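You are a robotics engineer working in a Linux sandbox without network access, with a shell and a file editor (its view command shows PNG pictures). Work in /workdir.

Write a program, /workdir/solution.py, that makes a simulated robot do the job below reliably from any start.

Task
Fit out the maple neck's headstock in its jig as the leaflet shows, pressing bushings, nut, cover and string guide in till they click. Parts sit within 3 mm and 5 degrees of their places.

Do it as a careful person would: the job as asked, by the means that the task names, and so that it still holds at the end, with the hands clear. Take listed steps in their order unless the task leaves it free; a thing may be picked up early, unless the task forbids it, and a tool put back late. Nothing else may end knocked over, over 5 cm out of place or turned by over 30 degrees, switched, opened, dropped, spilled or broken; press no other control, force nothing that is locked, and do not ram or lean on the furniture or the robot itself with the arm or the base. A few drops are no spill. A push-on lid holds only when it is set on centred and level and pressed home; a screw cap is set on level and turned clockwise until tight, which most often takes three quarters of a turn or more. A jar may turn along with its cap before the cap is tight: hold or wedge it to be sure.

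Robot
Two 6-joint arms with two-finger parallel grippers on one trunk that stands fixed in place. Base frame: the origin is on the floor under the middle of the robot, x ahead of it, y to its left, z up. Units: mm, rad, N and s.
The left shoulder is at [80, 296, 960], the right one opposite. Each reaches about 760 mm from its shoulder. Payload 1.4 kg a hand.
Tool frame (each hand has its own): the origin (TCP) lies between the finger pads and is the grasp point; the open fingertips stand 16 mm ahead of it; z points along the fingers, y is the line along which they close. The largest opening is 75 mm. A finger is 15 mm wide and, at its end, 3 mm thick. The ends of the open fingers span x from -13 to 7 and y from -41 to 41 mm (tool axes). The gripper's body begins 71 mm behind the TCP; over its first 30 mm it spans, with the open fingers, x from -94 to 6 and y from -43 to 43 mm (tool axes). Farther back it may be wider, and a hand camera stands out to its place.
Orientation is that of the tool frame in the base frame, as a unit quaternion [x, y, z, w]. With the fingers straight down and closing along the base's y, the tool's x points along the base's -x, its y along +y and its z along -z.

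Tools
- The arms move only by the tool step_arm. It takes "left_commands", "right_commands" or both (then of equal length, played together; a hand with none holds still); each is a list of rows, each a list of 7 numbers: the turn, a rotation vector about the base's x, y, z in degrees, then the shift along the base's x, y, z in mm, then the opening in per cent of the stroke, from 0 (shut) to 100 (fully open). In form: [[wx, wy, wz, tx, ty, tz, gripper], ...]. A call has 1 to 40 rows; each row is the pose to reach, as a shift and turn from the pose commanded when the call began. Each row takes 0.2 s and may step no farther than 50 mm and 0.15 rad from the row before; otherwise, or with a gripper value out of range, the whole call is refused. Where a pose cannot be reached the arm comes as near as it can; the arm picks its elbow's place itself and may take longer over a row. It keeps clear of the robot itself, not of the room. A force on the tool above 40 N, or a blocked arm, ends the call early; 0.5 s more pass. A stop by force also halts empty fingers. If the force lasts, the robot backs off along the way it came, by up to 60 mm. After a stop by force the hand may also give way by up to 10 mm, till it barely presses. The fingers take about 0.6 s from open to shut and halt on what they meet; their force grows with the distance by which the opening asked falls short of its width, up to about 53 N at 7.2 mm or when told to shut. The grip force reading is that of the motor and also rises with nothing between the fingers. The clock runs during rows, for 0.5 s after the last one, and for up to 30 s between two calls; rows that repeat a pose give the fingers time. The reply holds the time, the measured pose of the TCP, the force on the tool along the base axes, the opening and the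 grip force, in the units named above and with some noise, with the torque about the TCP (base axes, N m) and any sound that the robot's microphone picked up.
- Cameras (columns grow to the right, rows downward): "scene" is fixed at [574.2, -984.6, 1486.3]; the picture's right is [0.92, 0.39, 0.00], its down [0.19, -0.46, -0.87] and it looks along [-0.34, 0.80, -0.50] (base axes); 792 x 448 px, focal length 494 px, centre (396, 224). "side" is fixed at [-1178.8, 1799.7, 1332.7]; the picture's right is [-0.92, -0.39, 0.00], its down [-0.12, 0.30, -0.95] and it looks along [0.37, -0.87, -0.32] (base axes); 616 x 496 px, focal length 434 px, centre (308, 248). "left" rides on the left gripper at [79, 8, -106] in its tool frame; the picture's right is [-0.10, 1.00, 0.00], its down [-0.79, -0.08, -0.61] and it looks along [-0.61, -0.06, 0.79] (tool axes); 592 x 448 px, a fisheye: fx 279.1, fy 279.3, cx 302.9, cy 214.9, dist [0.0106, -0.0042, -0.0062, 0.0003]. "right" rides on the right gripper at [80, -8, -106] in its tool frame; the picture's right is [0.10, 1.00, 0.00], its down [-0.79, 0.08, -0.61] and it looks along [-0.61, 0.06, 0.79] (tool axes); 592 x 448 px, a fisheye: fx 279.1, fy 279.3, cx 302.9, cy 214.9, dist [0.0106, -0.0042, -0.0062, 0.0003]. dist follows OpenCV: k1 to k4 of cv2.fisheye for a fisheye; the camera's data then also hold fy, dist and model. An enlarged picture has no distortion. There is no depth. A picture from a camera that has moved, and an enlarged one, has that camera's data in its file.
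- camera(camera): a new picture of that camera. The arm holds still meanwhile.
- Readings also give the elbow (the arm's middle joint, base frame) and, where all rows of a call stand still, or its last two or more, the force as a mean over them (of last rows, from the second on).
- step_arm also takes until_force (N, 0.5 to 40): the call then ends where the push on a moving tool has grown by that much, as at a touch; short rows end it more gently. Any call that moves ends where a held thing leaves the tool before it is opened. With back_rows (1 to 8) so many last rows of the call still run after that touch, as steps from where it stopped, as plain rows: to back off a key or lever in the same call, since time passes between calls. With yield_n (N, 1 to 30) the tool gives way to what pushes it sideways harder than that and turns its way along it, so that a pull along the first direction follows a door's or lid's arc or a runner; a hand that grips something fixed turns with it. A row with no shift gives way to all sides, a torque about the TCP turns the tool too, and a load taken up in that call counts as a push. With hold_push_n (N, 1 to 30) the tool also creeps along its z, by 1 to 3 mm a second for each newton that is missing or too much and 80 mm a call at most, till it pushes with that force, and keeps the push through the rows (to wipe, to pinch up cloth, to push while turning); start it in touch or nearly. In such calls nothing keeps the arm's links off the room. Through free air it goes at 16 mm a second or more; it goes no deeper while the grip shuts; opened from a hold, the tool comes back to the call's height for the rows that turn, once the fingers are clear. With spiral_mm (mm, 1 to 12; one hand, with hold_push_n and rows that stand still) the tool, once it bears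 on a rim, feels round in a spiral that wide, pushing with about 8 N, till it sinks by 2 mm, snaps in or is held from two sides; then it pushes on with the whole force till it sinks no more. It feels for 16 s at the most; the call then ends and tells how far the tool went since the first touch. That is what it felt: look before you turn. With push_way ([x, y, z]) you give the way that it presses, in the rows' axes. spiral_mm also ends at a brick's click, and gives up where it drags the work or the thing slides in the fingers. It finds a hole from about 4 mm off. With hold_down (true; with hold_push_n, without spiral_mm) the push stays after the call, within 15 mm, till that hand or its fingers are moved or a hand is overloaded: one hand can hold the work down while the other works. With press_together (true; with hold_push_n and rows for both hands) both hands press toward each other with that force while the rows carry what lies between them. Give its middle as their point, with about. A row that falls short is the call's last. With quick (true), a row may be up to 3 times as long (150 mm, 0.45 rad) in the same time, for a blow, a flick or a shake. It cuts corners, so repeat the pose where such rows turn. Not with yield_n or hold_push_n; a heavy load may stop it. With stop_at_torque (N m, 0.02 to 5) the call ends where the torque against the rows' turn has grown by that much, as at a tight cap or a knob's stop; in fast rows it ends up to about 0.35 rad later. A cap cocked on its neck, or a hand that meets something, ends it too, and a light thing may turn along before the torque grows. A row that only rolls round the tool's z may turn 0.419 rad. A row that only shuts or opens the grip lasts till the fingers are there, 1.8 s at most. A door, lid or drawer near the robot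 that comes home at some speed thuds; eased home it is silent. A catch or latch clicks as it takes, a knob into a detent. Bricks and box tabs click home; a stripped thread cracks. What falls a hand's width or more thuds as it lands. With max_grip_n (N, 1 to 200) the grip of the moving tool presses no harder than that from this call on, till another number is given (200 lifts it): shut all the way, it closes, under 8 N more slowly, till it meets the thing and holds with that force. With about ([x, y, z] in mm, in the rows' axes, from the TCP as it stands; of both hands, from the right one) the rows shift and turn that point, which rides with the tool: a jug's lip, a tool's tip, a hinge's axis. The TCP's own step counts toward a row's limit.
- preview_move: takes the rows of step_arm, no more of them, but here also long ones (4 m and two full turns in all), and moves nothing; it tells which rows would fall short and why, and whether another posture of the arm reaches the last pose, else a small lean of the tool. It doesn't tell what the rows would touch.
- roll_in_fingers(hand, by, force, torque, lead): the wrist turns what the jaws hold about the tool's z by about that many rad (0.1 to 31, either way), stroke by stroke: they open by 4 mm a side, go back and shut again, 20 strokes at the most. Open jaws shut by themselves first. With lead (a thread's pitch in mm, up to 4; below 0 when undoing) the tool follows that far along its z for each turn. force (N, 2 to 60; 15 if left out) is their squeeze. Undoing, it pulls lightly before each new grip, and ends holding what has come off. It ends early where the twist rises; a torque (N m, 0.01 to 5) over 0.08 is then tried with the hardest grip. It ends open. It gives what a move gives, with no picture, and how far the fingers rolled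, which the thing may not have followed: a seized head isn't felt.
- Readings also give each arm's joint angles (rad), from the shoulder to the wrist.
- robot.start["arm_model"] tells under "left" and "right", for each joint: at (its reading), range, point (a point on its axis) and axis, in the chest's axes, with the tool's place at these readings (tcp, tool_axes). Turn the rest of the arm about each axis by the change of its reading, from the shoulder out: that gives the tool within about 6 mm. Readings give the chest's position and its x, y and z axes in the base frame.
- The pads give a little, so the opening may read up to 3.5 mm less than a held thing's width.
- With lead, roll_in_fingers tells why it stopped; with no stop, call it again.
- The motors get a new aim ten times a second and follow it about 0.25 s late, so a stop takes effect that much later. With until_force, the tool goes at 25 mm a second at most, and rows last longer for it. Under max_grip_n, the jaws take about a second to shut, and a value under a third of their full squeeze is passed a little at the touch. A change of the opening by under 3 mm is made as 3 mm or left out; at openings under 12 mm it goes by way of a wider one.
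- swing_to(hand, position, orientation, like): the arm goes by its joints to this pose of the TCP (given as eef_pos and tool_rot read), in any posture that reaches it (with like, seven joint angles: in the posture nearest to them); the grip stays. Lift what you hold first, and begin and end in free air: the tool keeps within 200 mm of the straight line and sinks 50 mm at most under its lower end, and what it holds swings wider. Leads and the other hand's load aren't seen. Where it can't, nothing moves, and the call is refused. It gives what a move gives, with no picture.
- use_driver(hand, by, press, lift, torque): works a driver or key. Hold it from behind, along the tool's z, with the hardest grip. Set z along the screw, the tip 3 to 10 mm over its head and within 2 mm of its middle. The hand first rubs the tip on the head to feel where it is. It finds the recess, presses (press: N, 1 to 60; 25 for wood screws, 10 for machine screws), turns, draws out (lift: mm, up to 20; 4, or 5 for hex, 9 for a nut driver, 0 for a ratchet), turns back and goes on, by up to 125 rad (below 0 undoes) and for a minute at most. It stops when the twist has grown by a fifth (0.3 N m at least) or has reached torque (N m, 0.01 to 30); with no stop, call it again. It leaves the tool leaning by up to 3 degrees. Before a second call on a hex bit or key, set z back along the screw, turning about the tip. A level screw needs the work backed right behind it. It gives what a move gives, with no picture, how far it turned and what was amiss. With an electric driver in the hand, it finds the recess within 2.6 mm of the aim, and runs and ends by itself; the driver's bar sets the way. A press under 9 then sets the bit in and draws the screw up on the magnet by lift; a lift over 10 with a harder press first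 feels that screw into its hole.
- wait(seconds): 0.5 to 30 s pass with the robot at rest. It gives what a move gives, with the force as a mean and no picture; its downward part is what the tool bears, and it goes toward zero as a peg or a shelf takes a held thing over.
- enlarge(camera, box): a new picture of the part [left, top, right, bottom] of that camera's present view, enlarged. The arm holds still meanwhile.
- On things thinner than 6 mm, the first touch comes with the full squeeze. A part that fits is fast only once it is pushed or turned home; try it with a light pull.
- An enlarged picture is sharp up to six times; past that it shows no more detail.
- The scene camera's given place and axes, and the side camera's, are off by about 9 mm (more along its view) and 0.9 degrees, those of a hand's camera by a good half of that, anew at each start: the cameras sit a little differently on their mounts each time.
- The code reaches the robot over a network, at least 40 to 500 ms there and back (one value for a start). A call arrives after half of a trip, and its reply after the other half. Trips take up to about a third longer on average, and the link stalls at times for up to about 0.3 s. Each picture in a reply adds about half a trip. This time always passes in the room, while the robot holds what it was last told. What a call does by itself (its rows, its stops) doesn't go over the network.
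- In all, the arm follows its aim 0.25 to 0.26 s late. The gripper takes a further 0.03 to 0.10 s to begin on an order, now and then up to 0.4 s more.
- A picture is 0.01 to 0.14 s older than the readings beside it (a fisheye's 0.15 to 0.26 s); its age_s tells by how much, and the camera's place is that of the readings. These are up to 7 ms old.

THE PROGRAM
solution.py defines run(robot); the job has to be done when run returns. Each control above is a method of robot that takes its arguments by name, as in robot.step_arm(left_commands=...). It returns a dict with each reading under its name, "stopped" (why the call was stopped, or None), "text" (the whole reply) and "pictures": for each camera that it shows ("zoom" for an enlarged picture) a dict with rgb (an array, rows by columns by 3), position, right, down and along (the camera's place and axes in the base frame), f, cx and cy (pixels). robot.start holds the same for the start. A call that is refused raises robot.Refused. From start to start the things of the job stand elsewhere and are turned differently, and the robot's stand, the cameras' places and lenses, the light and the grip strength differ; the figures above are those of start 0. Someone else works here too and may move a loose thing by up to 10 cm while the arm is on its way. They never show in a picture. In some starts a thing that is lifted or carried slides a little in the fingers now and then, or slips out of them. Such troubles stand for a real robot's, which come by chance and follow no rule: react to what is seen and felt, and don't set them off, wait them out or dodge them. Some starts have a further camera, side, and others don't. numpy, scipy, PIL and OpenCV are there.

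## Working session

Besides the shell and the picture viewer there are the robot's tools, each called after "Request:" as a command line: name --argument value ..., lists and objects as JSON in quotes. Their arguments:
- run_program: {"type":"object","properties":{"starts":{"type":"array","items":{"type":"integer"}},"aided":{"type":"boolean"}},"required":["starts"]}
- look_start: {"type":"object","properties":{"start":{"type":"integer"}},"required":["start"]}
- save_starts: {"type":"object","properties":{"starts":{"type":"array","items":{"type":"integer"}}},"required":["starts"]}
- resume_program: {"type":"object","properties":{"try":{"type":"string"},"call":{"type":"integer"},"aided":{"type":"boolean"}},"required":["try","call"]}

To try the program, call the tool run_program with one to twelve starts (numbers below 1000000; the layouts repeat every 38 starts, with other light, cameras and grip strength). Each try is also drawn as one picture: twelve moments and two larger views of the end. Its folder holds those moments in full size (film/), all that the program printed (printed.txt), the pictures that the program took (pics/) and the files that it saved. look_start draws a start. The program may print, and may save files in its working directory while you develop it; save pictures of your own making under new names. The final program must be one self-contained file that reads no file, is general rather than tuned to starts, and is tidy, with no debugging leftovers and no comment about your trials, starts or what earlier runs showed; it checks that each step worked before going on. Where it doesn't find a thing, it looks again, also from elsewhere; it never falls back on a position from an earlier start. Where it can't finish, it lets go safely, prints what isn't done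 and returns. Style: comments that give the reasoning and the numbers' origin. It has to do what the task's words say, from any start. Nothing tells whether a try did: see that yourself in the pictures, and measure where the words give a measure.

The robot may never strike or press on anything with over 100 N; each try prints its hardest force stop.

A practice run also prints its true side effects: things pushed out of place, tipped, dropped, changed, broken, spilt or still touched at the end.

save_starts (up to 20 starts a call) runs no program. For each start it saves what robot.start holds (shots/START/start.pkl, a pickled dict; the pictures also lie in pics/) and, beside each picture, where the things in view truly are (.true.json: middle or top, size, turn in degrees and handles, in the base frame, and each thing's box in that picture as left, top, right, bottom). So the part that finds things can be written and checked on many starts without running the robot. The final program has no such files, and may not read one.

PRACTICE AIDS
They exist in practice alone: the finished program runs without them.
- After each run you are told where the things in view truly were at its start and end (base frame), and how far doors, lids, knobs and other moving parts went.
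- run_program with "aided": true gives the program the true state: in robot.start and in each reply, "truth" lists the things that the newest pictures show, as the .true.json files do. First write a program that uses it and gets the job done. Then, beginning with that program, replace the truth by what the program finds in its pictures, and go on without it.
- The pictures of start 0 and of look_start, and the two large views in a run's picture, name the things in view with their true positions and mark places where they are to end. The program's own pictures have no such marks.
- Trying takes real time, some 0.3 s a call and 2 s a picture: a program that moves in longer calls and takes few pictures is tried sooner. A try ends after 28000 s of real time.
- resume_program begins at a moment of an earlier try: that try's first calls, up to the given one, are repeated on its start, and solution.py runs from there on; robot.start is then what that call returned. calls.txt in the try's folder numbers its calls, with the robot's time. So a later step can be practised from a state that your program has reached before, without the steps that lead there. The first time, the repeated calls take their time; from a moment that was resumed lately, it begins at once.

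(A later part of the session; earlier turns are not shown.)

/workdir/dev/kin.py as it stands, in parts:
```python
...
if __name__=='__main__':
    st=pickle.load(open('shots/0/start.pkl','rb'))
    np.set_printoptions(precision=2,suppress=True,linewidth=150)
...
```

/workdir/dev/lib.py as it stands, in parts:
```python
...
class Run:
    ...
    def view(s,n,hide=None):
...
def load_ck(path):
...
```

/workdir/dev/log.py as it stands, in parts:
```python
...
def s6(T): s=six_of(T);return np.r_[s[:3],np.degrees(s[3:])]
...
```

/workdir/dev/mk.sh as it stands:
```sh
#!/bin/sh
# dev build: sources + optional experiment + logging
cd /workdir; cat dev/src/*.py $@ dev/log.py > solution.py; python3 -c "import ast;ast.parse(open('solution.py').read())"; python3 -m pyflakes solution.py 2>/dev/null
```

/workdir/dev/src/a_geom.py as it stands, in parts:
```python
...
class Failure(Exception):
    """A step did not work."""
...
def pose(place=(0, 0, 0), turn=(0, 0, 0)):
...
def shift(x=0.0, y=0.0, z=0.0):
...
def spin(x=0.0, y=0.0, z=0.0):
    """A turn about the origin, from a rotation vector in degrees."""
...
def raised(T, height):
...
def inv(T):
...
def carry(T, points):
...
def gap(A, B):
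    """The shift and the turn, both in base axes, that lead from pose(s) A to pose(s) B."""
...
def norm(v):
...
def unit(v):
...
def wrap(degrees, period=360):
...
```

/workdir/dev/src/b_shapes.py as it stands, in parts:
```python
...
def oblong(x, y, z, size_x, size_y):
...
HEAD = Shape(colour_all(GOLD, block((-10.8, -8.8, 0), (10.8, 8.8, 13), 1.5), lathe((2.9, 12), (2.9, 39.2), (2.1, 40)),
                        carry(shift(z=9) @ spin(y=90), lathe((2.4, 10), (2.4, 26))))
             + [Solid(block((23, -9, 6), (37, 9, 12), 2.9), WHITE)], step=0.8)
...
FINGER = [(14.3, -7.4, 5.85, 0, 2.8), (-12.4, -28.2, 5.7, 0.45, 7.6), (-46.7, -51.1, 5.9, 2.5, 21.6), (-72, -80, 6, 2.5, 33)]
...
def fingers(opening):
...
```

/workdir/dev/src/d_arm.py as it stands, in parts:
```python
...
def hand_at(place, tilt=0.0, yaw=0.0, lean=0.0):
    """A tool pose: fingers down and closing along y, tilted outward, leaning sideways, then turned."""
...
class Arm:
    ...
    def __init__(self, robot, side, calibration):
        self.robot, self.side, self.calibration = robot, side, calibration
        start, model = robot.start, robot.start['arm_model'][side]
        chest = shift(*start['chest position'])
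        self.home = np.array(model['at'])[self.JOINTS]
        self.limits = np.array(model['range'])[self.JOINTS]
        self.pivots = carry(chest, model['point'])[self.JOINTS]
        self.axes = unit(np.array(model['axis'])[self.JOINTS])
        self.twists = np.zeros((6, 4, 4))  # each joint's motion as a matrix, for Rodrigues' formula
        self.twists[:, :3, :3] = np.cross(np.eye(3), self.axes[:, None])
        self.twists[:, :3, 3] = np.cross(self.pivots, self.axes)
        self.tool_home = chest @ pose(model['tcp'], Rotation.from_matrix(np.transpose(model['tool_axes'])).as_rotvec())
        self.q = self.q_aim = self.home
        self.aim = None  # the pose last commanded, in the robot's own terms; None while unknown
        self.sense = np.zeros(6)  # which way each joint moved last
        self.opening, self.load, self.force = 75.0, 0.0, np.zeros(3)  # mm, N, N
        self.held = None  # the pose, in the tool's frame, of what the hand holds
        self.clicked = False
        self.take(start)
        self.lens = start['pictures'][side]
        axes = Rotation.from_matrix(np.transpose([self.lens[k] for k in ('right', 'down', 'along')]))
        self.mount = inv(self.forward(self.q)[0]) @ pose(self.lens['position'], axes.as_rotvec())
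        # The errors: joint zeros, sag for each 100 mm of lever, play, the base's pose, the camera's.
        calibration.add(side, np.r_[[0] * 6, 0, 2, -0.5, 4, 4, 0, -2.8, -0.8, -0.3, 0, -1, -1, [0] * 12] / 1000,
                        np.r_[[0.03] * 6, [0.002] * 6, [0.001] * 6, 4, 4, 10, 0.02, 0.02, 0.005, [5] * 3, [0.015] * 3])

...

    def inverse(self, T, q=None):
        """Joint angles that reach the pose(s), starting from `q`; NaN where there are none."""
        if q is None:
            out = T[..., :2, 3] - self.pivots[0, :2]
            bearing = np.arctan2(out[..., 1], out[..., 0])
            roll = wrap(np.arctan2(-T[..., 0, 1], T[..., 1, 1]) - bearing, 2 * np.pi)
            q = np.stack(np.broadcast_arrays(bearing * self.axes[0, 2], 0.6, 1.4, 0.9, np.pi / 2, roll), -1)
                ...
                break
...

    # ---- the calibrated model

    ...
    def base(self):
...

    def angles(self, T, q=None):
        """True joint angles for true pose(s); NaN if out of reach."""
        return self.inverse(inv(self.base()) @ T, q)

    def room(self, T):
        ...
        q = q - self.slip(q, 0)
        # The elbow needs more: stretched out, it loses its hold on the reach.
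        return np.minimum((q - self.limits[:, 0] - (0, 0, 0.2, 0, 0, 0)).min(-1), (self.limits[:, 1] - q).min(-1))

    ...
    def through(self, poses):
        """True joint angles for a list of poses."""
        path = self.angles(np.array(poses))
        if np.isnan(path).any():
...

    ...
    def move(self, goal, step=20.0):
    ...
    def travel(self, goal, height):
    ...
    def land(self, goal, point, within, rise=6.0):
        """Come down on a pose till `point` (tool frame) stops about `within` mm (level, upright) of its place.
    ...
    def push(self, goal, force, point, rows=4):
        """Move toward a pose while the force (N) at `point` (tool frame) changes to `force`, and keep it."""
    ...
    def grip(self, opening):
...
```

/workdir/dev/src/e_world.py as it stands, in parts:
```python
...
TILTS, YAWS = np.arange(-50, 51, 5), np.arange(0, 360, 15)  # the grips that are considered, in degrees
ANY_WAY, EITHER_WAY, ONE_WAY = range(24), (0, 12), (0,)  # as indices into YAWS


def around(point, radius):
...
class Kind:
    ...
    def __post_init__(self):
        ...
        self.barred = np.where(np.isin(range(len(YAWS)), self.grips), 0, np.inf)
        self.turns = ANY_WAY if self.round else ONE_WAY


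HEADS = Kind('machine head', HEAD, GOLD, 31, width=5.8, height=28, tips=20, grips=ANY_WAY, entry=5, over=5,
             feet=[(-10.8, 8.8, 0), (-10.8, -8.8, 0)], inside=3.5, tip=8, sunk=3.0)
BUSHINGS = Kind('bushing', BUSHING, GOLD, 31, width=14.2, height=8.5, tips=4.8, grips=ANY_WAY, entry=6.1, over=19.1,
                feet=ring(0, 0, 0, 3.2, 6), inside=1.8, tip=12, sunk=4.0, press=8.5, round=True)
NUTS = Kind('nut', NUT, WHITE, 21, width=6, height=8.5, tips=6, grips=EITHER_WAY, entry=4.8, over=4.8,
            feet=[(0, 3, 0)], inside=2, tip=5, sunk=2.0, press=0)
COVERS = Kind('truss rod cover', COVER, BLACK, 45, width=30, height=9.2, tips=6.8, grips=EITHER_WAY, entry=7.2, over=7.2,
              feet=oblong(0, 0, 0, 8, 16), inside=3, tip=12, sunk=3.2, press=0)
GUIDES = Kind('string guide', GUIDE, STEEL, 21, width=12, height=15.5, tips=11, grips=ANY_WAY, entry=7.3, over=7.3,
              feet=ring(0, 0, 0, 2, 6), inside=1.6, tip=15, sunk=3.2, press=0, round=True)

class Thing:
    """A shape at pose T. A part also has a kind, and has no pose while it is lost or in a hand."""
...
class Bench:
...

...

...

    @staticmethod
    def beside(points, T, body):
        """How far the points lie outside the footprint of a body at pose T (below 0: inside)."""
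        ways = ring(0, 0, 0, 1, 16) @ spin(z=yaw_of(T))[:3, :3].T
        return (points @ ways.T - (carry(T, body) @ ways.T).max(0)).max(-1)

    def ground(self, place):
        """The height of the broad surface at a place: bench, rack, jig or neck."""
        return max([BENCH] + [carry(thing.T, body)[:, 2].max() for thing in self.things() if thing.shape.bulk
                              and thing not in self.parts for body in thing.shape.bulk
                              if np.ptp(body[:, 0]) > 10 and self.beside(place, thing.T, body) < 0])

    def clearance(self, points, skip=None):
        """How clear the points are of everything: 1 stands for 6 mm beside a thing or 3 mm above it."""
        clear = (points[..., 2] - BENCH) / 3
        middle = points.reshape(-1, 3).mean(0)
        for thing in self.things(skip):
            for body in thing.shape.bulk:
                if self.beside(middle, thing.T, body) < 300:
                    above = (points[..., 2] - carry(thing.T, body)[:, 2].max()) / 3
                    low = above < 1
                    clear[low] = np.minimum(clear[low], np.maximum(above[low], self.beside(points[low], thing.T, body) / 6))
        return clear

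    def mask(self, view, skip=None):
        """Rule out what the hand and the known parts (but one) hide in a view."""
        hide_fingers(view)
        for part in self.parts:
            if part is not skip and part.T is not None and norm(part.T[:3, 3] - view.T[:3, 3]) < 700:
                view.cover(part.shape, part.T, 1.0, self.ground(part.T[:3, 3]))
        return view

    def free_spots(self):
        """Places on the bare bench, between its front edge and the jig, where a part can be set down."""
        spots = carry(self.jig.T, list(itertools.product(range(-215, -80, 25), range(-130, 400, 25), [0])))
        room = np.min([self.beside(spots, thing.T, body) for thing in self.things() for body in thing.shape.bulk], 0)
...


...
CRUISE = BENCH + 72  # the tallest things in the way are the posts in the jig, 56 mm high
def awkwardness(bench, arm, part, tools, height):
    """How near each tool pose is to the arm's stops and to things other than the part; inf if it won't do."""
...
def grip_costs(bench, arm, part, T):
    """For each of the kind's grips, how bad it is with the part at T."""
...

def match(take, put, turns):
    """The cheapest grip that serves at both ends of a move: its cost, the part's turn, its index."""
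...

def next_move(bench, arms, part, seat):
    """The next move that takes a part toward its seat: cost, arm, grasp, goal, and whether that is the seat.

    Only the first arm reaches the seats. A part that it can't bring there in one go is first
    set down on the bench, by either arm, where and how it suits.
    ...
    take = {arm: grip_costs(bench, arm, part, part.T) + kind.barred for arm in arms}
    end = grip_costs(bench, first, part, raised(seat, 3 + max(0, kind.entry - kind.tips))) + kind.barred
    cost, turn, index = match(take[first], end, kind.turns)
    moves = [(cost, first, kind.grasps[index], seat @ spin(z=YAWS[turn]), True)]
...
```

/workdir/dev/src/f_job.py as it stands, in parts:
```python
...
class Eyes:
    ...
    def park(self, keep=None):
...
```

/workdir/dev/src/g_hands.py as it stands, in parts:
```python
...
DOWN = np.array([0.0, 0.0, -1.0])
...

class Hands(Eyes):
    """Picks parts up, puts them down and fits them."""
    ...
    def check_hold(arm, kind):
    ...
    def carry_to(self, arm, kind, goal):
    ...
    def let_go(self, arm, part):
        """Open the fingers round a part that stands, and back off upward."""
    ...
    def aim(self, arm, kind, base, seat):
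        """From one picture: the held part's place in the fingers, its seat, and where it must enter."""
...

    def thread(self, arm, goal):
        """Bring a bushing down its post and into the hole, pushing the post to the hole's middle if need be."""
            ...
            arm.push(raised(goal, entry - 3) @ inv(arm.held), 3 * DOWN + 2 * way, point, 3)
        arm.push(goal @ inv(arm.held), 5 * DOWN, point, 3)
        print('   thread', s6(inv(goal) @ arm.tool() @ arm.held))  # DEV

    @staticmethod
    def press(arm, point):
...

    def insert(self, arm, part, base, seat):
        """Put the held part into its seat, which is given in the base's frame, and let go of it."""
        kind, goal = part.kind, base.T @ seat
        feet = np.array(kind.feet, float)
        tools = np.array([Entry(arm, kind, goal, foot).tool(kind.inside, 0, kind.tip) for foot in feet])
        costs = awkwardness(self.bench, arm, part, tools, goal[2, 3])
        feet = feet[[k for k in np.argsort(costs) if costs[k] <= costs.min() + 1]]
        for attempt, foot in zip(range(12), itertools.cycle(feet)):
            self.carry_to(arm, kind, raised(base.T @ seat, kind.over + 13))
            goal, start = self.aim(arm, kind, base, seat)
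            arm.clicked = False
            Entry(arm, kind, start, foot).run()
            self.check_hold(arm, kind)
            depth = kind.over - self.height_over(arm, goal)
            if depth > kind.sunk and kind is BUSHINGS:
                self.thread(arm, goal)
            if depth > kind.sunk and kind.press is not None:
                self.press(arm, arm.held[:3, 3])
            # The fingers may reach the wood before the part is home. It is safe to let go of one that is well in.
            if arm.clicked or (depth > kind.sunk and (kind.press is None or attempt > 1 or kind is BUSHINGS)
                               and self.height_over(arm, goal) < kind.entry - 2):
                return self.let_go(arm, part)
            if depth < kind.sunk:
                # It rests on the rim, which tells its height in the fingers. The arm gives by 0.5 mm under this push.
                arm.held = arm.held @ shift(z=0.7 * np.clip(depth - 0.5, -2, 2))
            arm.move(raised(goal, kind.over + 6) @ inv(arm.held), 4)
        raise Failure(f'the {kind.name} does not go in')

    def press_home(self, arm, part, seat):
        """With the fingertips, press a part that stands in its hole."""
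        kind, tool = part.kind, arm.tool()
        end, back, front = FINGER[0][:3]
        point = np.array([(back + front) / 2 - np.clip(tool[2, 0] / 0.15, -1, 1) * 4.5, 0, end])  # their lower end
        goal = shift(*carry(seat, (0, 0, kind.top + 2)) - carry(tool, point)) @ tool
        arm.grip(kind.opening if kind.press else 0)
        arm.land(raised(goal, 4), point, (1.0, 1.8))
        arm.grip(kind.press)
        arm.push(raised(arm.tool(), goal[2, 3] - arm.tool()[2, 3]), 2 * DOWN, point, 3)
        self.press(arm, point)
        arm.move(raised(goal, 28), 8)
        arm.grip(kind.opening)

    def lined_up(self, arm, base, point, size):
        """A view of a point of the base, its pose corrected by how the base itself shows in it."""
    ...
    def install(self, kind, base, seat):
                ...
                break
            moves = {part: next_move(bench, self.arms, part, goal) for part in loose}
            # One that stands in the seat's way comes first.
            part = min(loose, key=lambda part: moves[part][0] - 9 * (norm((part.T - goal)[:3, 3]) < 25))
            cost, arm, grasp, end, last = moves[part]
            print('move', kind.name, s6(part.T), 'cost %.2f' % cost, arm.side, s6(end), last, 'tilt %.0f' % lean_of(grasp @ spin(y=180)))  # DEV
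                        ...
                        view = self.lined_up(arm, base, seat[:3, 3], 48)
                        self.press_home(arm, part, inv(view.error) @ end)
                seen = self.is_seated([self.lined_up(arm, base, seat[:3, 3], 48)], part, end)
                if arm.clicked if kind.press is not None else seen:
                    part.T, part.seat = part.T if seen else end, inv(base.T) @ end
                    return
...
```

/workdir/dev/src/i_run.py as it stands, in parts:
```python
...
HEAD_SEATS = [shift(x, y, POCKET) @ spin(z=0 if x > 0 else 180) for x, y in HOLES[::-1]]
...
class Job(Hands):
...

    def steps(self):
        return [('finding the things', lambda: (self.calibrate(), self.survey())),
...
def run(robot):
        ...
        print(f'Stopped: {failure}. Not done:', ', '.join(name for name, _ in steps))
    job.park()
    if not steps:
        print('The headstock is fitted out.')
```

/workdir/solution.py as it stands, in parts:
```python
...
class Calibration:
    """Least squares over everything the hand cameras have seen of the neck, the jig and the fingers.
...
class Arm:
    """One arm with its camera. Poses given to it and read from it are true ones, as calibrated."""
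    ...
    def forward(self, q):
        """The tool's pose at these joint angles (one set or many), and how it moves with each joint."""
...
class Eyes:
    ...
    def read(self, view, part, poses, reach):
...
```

```bash
cd /workdir; cat > dev/t.py <<'E'
exec(open('dev/lib.py').read())
st=pickle.load(open('shots/0/start.pkl','rb'))
class R: start=st
c=Calibration();a=Arm(R,'right',c)
for e in (-.2,-.1,0,0.1,.2,.3,.4,.5,.6):
    T,J=a.forward(np.array([0,1.2,e,1.0,1.57,0]));print(e,np.linalg.svd(J*np.repeat([1,200],3)[:,None])[1],T[:3,3])
print(a.pivots)
E
python3 dev/t.py; ls -la --time-style=full-iso runs/035_start*/solution.py runs/035_start*/log.pkl | cut -c25-
```

```text
-0.2 [822.2  705.21 218.3  205.06 140.25  31.61] [ 700.   -299.88 1098.79]
-0.1 [816.72 706.46 225.97 206.5  142.86  24.07] [ 702.42 -299.88 1061.25]
0 [809.92 704.26 233.62 208.1  145.33  16.74] [ 701.07 -299.88 1023.66]
0.1 [801.83 698.61 241.16 209.86 147.66   9.62] [ 695.98 -299.88  986.39]
0.2 [792.51 689.56 248.55 211.79 149.89   2.72] [ 687.19 -299.88  949.82]
0.3 [782.03 677.17 255.7  213.9  152.01   3.98] [ 674.8  -299.88  914.31]
0.4 [770.45 661.58 262.54 216.19 154.05  10.47] [ 658.92 -299.88  880.21]
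0.5 [757.87 642.94 268.97 218.67 156.01  16.78] [ 639.72 -299.88  847.86]
0.6 [744.39 621.45 274.9  221.36 157.9   22.91] [ 617.39 -299.88  817.6 ]
[[  60.1 -299.9  919.3]
 [  78.7 -307.4  960.2]
 [ 104.4 -317.8 1222.7]
 [ 337.9 -412.2 1209.6]
 [ 373.7 -426.7 1135.1]
 [ 336.7 -411.7 1100.3]]
  884873 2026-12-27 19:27:11.636047141 +0000 runs/035_start0/log.pkl
   94934 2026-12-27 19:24:41.122710501 +0000 runs/035_start0/solution.py
 4444474 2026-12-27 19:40:37.976076612 +0000 runs/035_start11/log.pkl
   94934 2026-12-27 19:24:40.510144027 +0000 runs/035_start11/solution.py
 4193979 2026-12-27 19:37:28.728069695 +0000 runs/035_start5/log.pkl
   94934 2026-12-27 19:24:41.427168802 +0000 runs/035_start5/solution.py
 2108619 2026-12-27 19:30:07.240053559 +0000 runs/035_start7/log.pkl
   94934 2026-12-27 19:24:40.899138874 +0000 runs/035_start7/solution.py
```

```bash
cd /workdir; cat > dev/ed.py <<'E'
def edit(p,*pairs):
    p='/workdir/dev/src/'+p if '/' not in p else p
    s=open(p).read()
    for a,b in pairs:
        if isinstance(a,tuple):
            i=s.index(a[0]);j=s.index(a[1],i) if a[1] else len(s);s=s[:i]+b+s[j:]
        else:
            assert s.count(a)==1,(p,a,s.count(a))
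            s=s.replace(a,b)
    open(p,'w').write(s)
E
python3 - <<'E'
exec(open('/workdir/dev/ed.py').read())
edit('d_arm.py',
("""        self.pivots = carry""","""        self.limits[2, 0] = 0.24  # here the elbow is stretched out
        self.pivots = carry"""),
(("    def inverse(","    # ---- the calibrated model"),'''    def inverse(self, T, q=None, within=0.05):
        """Joint angles that come `within` so many mm of the pose(s), starting from `q`; NaN where there are none."""
        if q is None:
            out = T[..., :2, 3] - self.pivots[0, :2]
            bearing = np.arctan2(out[..., 1], out[..., 0])
            roll = wrap(np.arctan2(-T[..., 0, 1], T[..., 1, 1]) - bearing, 2 * np.pi)
            q = np.stack(np.broadcast_arrays(bearing * self.axes[0, 2], 0.6, 1.4, 0.9, np.pi / 2, roll), -1)
        weight = np.repeat([1, 200], 3)
        for _ in range(25):
            now, jacobian = self.forward(q)
            miss, jacobian = gap(now, T) * weight, jacobian * weight[:, None]
            if np.all(norm(miss) < 0.01):
                break
            across = np.swapaxes(jacobian, -1, -2)
            damping = (1 + 80 * norm(miss))[..., None, None] * np.eye(6)  # keeps it steady where the pose is out of reach
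            q = q + np.linalg.solve(across @ jacobian + damping, across @ miss[..., None])[..., 0]
            q = np.clip(q, *(self.limits + (-0.1, 0.1)).T)  # true angles may lie beyond the read ones
        return np.where(norm(miss)[..., None] < within, q, np.nan)

'''),
('''    def angles(self, T, q=None):
        """True joint angles for true pose(s); NaN if out of reach."""
        return self.inverse(inv(self.base()) @ T, q)''','''    def angles(self, T, within=0.05):
        """True joint angles for true pose(s); NaN if out of reach."""
        return self.inverse(inv(self.base()) @ T, within=within)'''),
("""        # The elbow needs more: stretched out, it loses its hold on the reach.
        return np.minimum((q - self.limits[:, 0] - (0, 0, 0.2, 0, 0, 0)).min(-1), (self.limits[:, 1] - q).min(-1))""",
"""        return np.minimum(q - self.limits[:, 0], self.limits[:, 1] - q).min(-1)"""),
('''        """True joint angles for a list of poses."""
        path = self.angles(np.array(poses))''','''        """True joint angles for a list of poses, or for the nearest ones where these are just out of reach."""
        path = self.angles(np.array(poses), within=15)'''),
)
edit('e_world.py',
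("feet=[(-10.8, 8.8, 0), (-10.8, -8.8, 0)]","feet=oblong(0, 0, 0, 21.6, 17.6)"),
("""        self.turns = ANY_WAY if self.round else ONE_WAY
""",'''        self.turns = ANY_WAY if self.round else ONE_WAY

    def ways(self, foot):
        """The level directions in which `foot` lies from the middle, and in which it slides to the hole's wall."""
        low = unit(np.array(foot) if self.round else np.sign(foot))
        return low, -low if self.over > self.entry else low  # a bore's wall lies outside its post

    def tipped(self, foot, inside, depth, tip):
        """The part's pose over its seat with `foot` so far inside the rim and below it, tipped by `tip` degrees."""
        low, way = self.ways(foot)
        place = foot - inside * way + (depth - self.over) * DOWN
        return shift(*place) @ spin(*tip * np.cross(low, DOWN)) @ shift(*-np.array(foot))
'''),
("ANY_WAY, EITHER_WAY, ONE_WAY = range(24), (0, 12), (0,)  # as indices into YAWS\n","ANY_WAY, EITHER_WAY, ONE_WAY = range(24), (0, 12), (0,)  # as indices into YAWS\nDOWN = np.array([0.0, 0.0, -1.0])\n"),
("def match(",'''def entry_costs(bench, arm, part, seat, grasps):
    """For each of the kind's feet and each grasp, how awkward the tipped entry is."""
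    kind = part.kind
    return np.array([awkwardness(bench, arm, part, seat @ kind.tipped(foot, kind.inside, 0, kind.tip) @ grasps, seat[2, 3])
                     for foot in kind.feet])


def seat_costs(bench, arm, part, seat):
    """For each of the kind's grips, how bad it is for bringing the part into its seat."""
    kind = part.kind
    upright = grip_costs(bench, arm, part, raised(seat, 3 + max(0, kind.entry - kind.tips)))
    return upright + 0.5 * entry_costs(bench, arm, part, seat, kind.grasps).min(0) + kind.barred


def match('''),
("def next_move(bench, arms, part, seat):","def next_move(bench, arms, part, seat, end):"),
("""    end = grip_costs(bench, first, part, raised(seat, 3 + max(0, kind.entry - kind.tips))) + kind.barred
""",""),
("    Only the first arm reaches the seats. A part","    Only the first arm reaches the seats, at the costs `end`. A part"),
)
edit('g_hands.py',
(("DOWN = ","class Hands"),""),
(("    @staticmethod\n    def height_over","    def thread("),'''    @staticmethod
    def height_over(arm, goal):
        return (inv(goal) @ arm.tool() @ arm.held)[2, 3]

    @staticmethod
    def enter(arm, kind, goal, foot):
        """Bring a peg into its hole as one does by feel: tipped, so that `foot`, a point of its edge, is lowest.

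        That point dips into the hole from some mm off and is slid against the hole's wall, which
        lines the peg up. Then the peg is set upright and sinks. A bushing goes onto its post the
        same way, with the edge of its bore. The forces (N) are just enough to move the parts,
        which slide easily, past the joints' friction.
        """
        point, way = carry(arm.held, foot), goal[:3, :3] @ kind.ways(foot)[1]

        def tool(inside, depth, tip):
            return goal @ kind.tipped(foot, inside, depth, tip) @ inv(arm.held)

        def tell(name):  # DEV
            T = inv(goal) @ arm.tool() @ arm.held  # DEV
            print('   %-6s' % name, carry(T, foot) - foot - (0, 0, kind.over), s6(T)[3:])  # DEV

        arm.land(tool(kind.inside, -2, kind.tip), point, (kind.inside / 2, 1.5))
        tell('land')  # DEV
        gap_left = (carry(arm.tool(), point) - carry(tool(0, 1, 0), point))[2]
        arm.push(raised(arm.tool(), -gap_left), 1.2 * DOWN, point, 3)
        tell('touch')  # DEV
        arm.push(tool(0, 2, kind.tip), 2 * DOWN + 1.6 * way, point)
        tell('slide')  # DEV
        arm.push(tool(0, 3, 0), 3 * DOWN + 1.1 * way, point, 5)
        tell('right')  # DEV
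        arm.push(tool(0, 5, 0), 4 * DOWN, point, 3)
        tell('sink')  # DEV

'''),
(("    @staticmethod\n    def press(","    def lined_up("),'''    def insert(self, arm, part, base, seat):
        """Put the held part into its seat, which is given in the base's frame, and let go of it."""
        kind = part.kind
        costs = entry_costs(self.bench, arm, part, base.T @ seat, inv(arm.held)[None])[:, 0]
        feet = [kind.feet[k] for k in np.argsort(costs) if costs[k] <= costs.min() + 1]
        for foot in itertools.islice(itertools.cycle(feet), 12):
            self.carry_to(arm, kind, raised(base.T @ seat, kind.over + 13))
            goal, start = self.aim(arm, kind, base, seat)
            arm.clicked = False
            self.enter(arm, kind, start, foot)
            self.check_hold(arm, kind)
            depth = kind.over - self.height_over(arm, goal)
            if depth < kind.sunk:
                # It rests on the rim, which tells its height in the fingers. The arm gives by 1 mm under this push.
                arm.held = arm.held @ shift(z=0.7 * np.clip(depth - 1, -2, 2))
            elif kind is not BUSHINGS or self.thread(arm, goal):
                return self.let_go(arm, part)
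            arm.move(raised(goal, kind.over + 6) @ inv(arm.held), 4)
        raise Failure(f'the {kind.name} does not go in')

    @staticmethod
    def press(arm, kind, seat):
        """With the fingertips, press a part that stands in its hole, harder and harder till it clicks."""
        tool, (end, back, front) = arm.tool(), FINGER[0][:3]
        point = np.array([(back + front) / 2 - np.clip(tool[2, 0] / 0.15, -1, 1) * 4.5, 0, end])  # their lower end
        goal = shift(*carry(seat, (0, 0, kind.top + 2)) - carry(tool, point)) @ tool  # it stands out by about 2 mm
        arm.grip(kind.opening if kind.press else 0)
        arm.land(raised(goal, 4), point, (1.0, 1.8))
        arm.grip(kind.press)
        arm.push(raised(arm.tool(), goal[2, 3] - arm.tool()[2, 3]), 2 * DOWN, point, 3)
        touch = arm.tool()
        for force in range(9, 34, 4):  # push fits take up to 30 N; at 40 N the robot stops
            if not arm.clicked:
                arm.push(raised(arm.tool(), -1.5), force * DOWN, point, 3)
                print('   press', force, carry(arm.tool(), point) - carry(goal, point), arm.clicked)  # DEV
        arm.push(touch, DOWN, point, 3)
        arm.move(raised(goal, 28), 8)
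        arm.grip(kind.opening)

'''),
("""        arm.push(goal @ inv(arm.held), 5 * DOWN, point, 3)
        print('   thread', s6(inv(goal) @ arm.tool() @ arm.held))  # DEV
""","""        arm.push(goal @ inv(arm.held), 5 * DOWN, point, 3)
        print('   thread', s6(inv(goal) @ arm.tool() @ arm.held))  # DEV
        return self.height_over(arm, goal) < entry - 2
"""),
("""            moves = {part: next_move(bench, self.arms, part, goal) for part in loose}
            # One that stands in the seat's way comes first.
            part = min(loose, key=lambda part: moves[part][0] - 9 * (norm((part.T - goal)[:3, 3]) < 25))
""","""            there = [part for part in loose if norm((part.T - goal)[:3, 3]) < 25]  # one in the way comes first
            costs = seat_costs(bench, self.right, there[0] if there else Thing(kind.shape, kind=kind), goal)
            moves = {part: next_move(bench, self.arms, part, goal, costs) for part in there or loose}
            part = min(moves, key=lambda part: moves[part][0])
"""),
("self.press_home(arm, part, inv(view.error) @ end)","self.press(arm, kind, inv(view.error) @ end)"),
("""                if arm.clicked if kind.press is not None else seen:
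""","""                if seen if kind.press is None else arm.clicked:
"""),
)
edit('i_run.py',
("""    job.park()
""","""    job.finish()
"""),
("""    def steps(self):""",'''    def finish(self):
        """Put down whatever is still in a hand, and take the hands away."""
        for arm in self.busy:
            if arm.held is not None:
                arm.travel(hand_at(raised(self.bench.jig.T @ shift(-170, arm.tool()[1, 3] - self.bench.jig.T[1, 3]), 45)[:3, 3]), CRUISE + 30)
                arm.grip(60)
        self.park()

    def steps(self):'''),
)
edit('/workdir/dev/log.py',
("_LOG={","""import builtins as _bi,sys as _sys
_out=open('dev.txt','w')
def print(*a,**k):
    _bi.print(*a,file=_out,flush=True)
    if str(a[0]).startswith(('Stopped','The head','calls')): _bi.print(*a)
_LOG={"""))
E
sh dev/mk.sh; cat > dev/t.py <<'E'
exec(open('dev/lib.py').read())
st=pickle.load(open('shots/0/start.pkl','rb'))
class R: start=st
c=Calibration();a=Arm(R,'left',c)
rng=np.random.default_rng(0)
lo=np.array([-1,-.3,.28,-.6,.9,-2]);hi=np.array([1,1.6,2.7,1.5,2.2,2])
q=rng.uniform(lo,hi,(20000,6));T=a.forward(q)[0]
ok=(T[:,2,2]<-0.55)&(T[:,2,3]>740)&(T[:,2,3]<1000)&(T[:,0,3]>200)
q,T=q[ok],T[ok];t=time.time();r=a.inverse(T);print(time.time()-t);bad=np.isnan(r[:,0]);print(len(q),bad.sum(),(np.abs(r-q).max(1)>0.02).sum());print(q[bad][:10])
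for x in range(560,640,10):
    T=hand_at((x,300,800));r=a.inverse(T,within=50);print(x,r,gap(a.forward(r)[0],T)*[1,1,1,57,57,57])
e=load_ck('runs/035_start7/ck_1.pkl');b=e.bench
for arm in e.arms: arm.limits[2,0]=.24
for s in HEAD_SEATS:
    t=time.time();c=seat_costs(b,e.right,Thing(HEAD,kind=HEADS),b.jig.T@s);print(c.min(),TILTS[c.argmin()//24],YAWS[c.argmin()%24],time.time()-t)
E
python3 dev/t.py
```

```text
0.18663477897644043
4331 0 0
[]
560 [0.   1.41 0.24 1.45 1.57 0.  ] [ 5.75 -0.    0.91  0.    1.93  0.  ]
570 [0.   1.41 0.24 1.43 1.57 0.  ] [ 9.84 -0.    1.56  0.    3.33  0.  ]
580 [0.   1.41 0.24 1.4  1.57 0.  ] [13.88 -0.    2.2   0.    4.73  0.  ]
590 [0.   1.41 0.24 1.38 1.57 0.  ] [17.88 -0.    2.82  0.    6.13  0.  ]
600 [0.   1.41 0.24 1.35 1.57 0.  ] [21.85 -0.01  3.44  0.    7.54  0.  ]
610 [0.   1.42 0.24 1.33 1.57 0.  ] [25.79 -0.01  4.04  0.    8.94  0.  ]
620 [0.   1.42 0.24 1.3  1.57 0.  ] [29.71 -0.01  4.62  0.   10.34  0.  ]
numpy/linalg/_linalg.py:2431: RuntimeWarning: invalid value encountered in det
  r = _umath_linalg.det(a, signature=signature)
Traceback (most recent call last):
  File "/workdir/dev/t.py", line 11, in <module>
    T=hand_at((x,300,800));r=a.inverse(T,within=50);print(x,r,gap(a.forward(r)[0],T)*[1,1,1,57,57,57])
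                                                              ~~~^^^^^^^^^^^^^^^^^^^
  File "/workdir/dev/src/a_geom.py", line 60, in gap
    turn = Rotation.from_matrix((B[..., :3, :3] @ np.swapaxes(A[..., :3, :3], -1, -2)).reshape(-1, 3, 3))
  File "scipy/spatial/transform/_rotation.pyx", line 1159, in scipy.spatial.transform._rotation.Rotation.from_matrix
numpy.linalg.LinAlgError: SVD did not converge
```

```bash
cd /workdir; sed -i '/^for x in range(560/,+1d' dev/t.py; python3 dev/t.py | tail -6
```

```text
0.14286744310888627 20 15 0.48142385482788086
0.14245322033880456 20 0 0.5059947967529297
0.14199512880901857 20 0 0.47486448287963867
0.06412720902416401 15 195 0.4948251247406006
0.016626667877880023 10 180 0.4863407611846924
0.016089493977852774 10 180 0.4715292453765869
```

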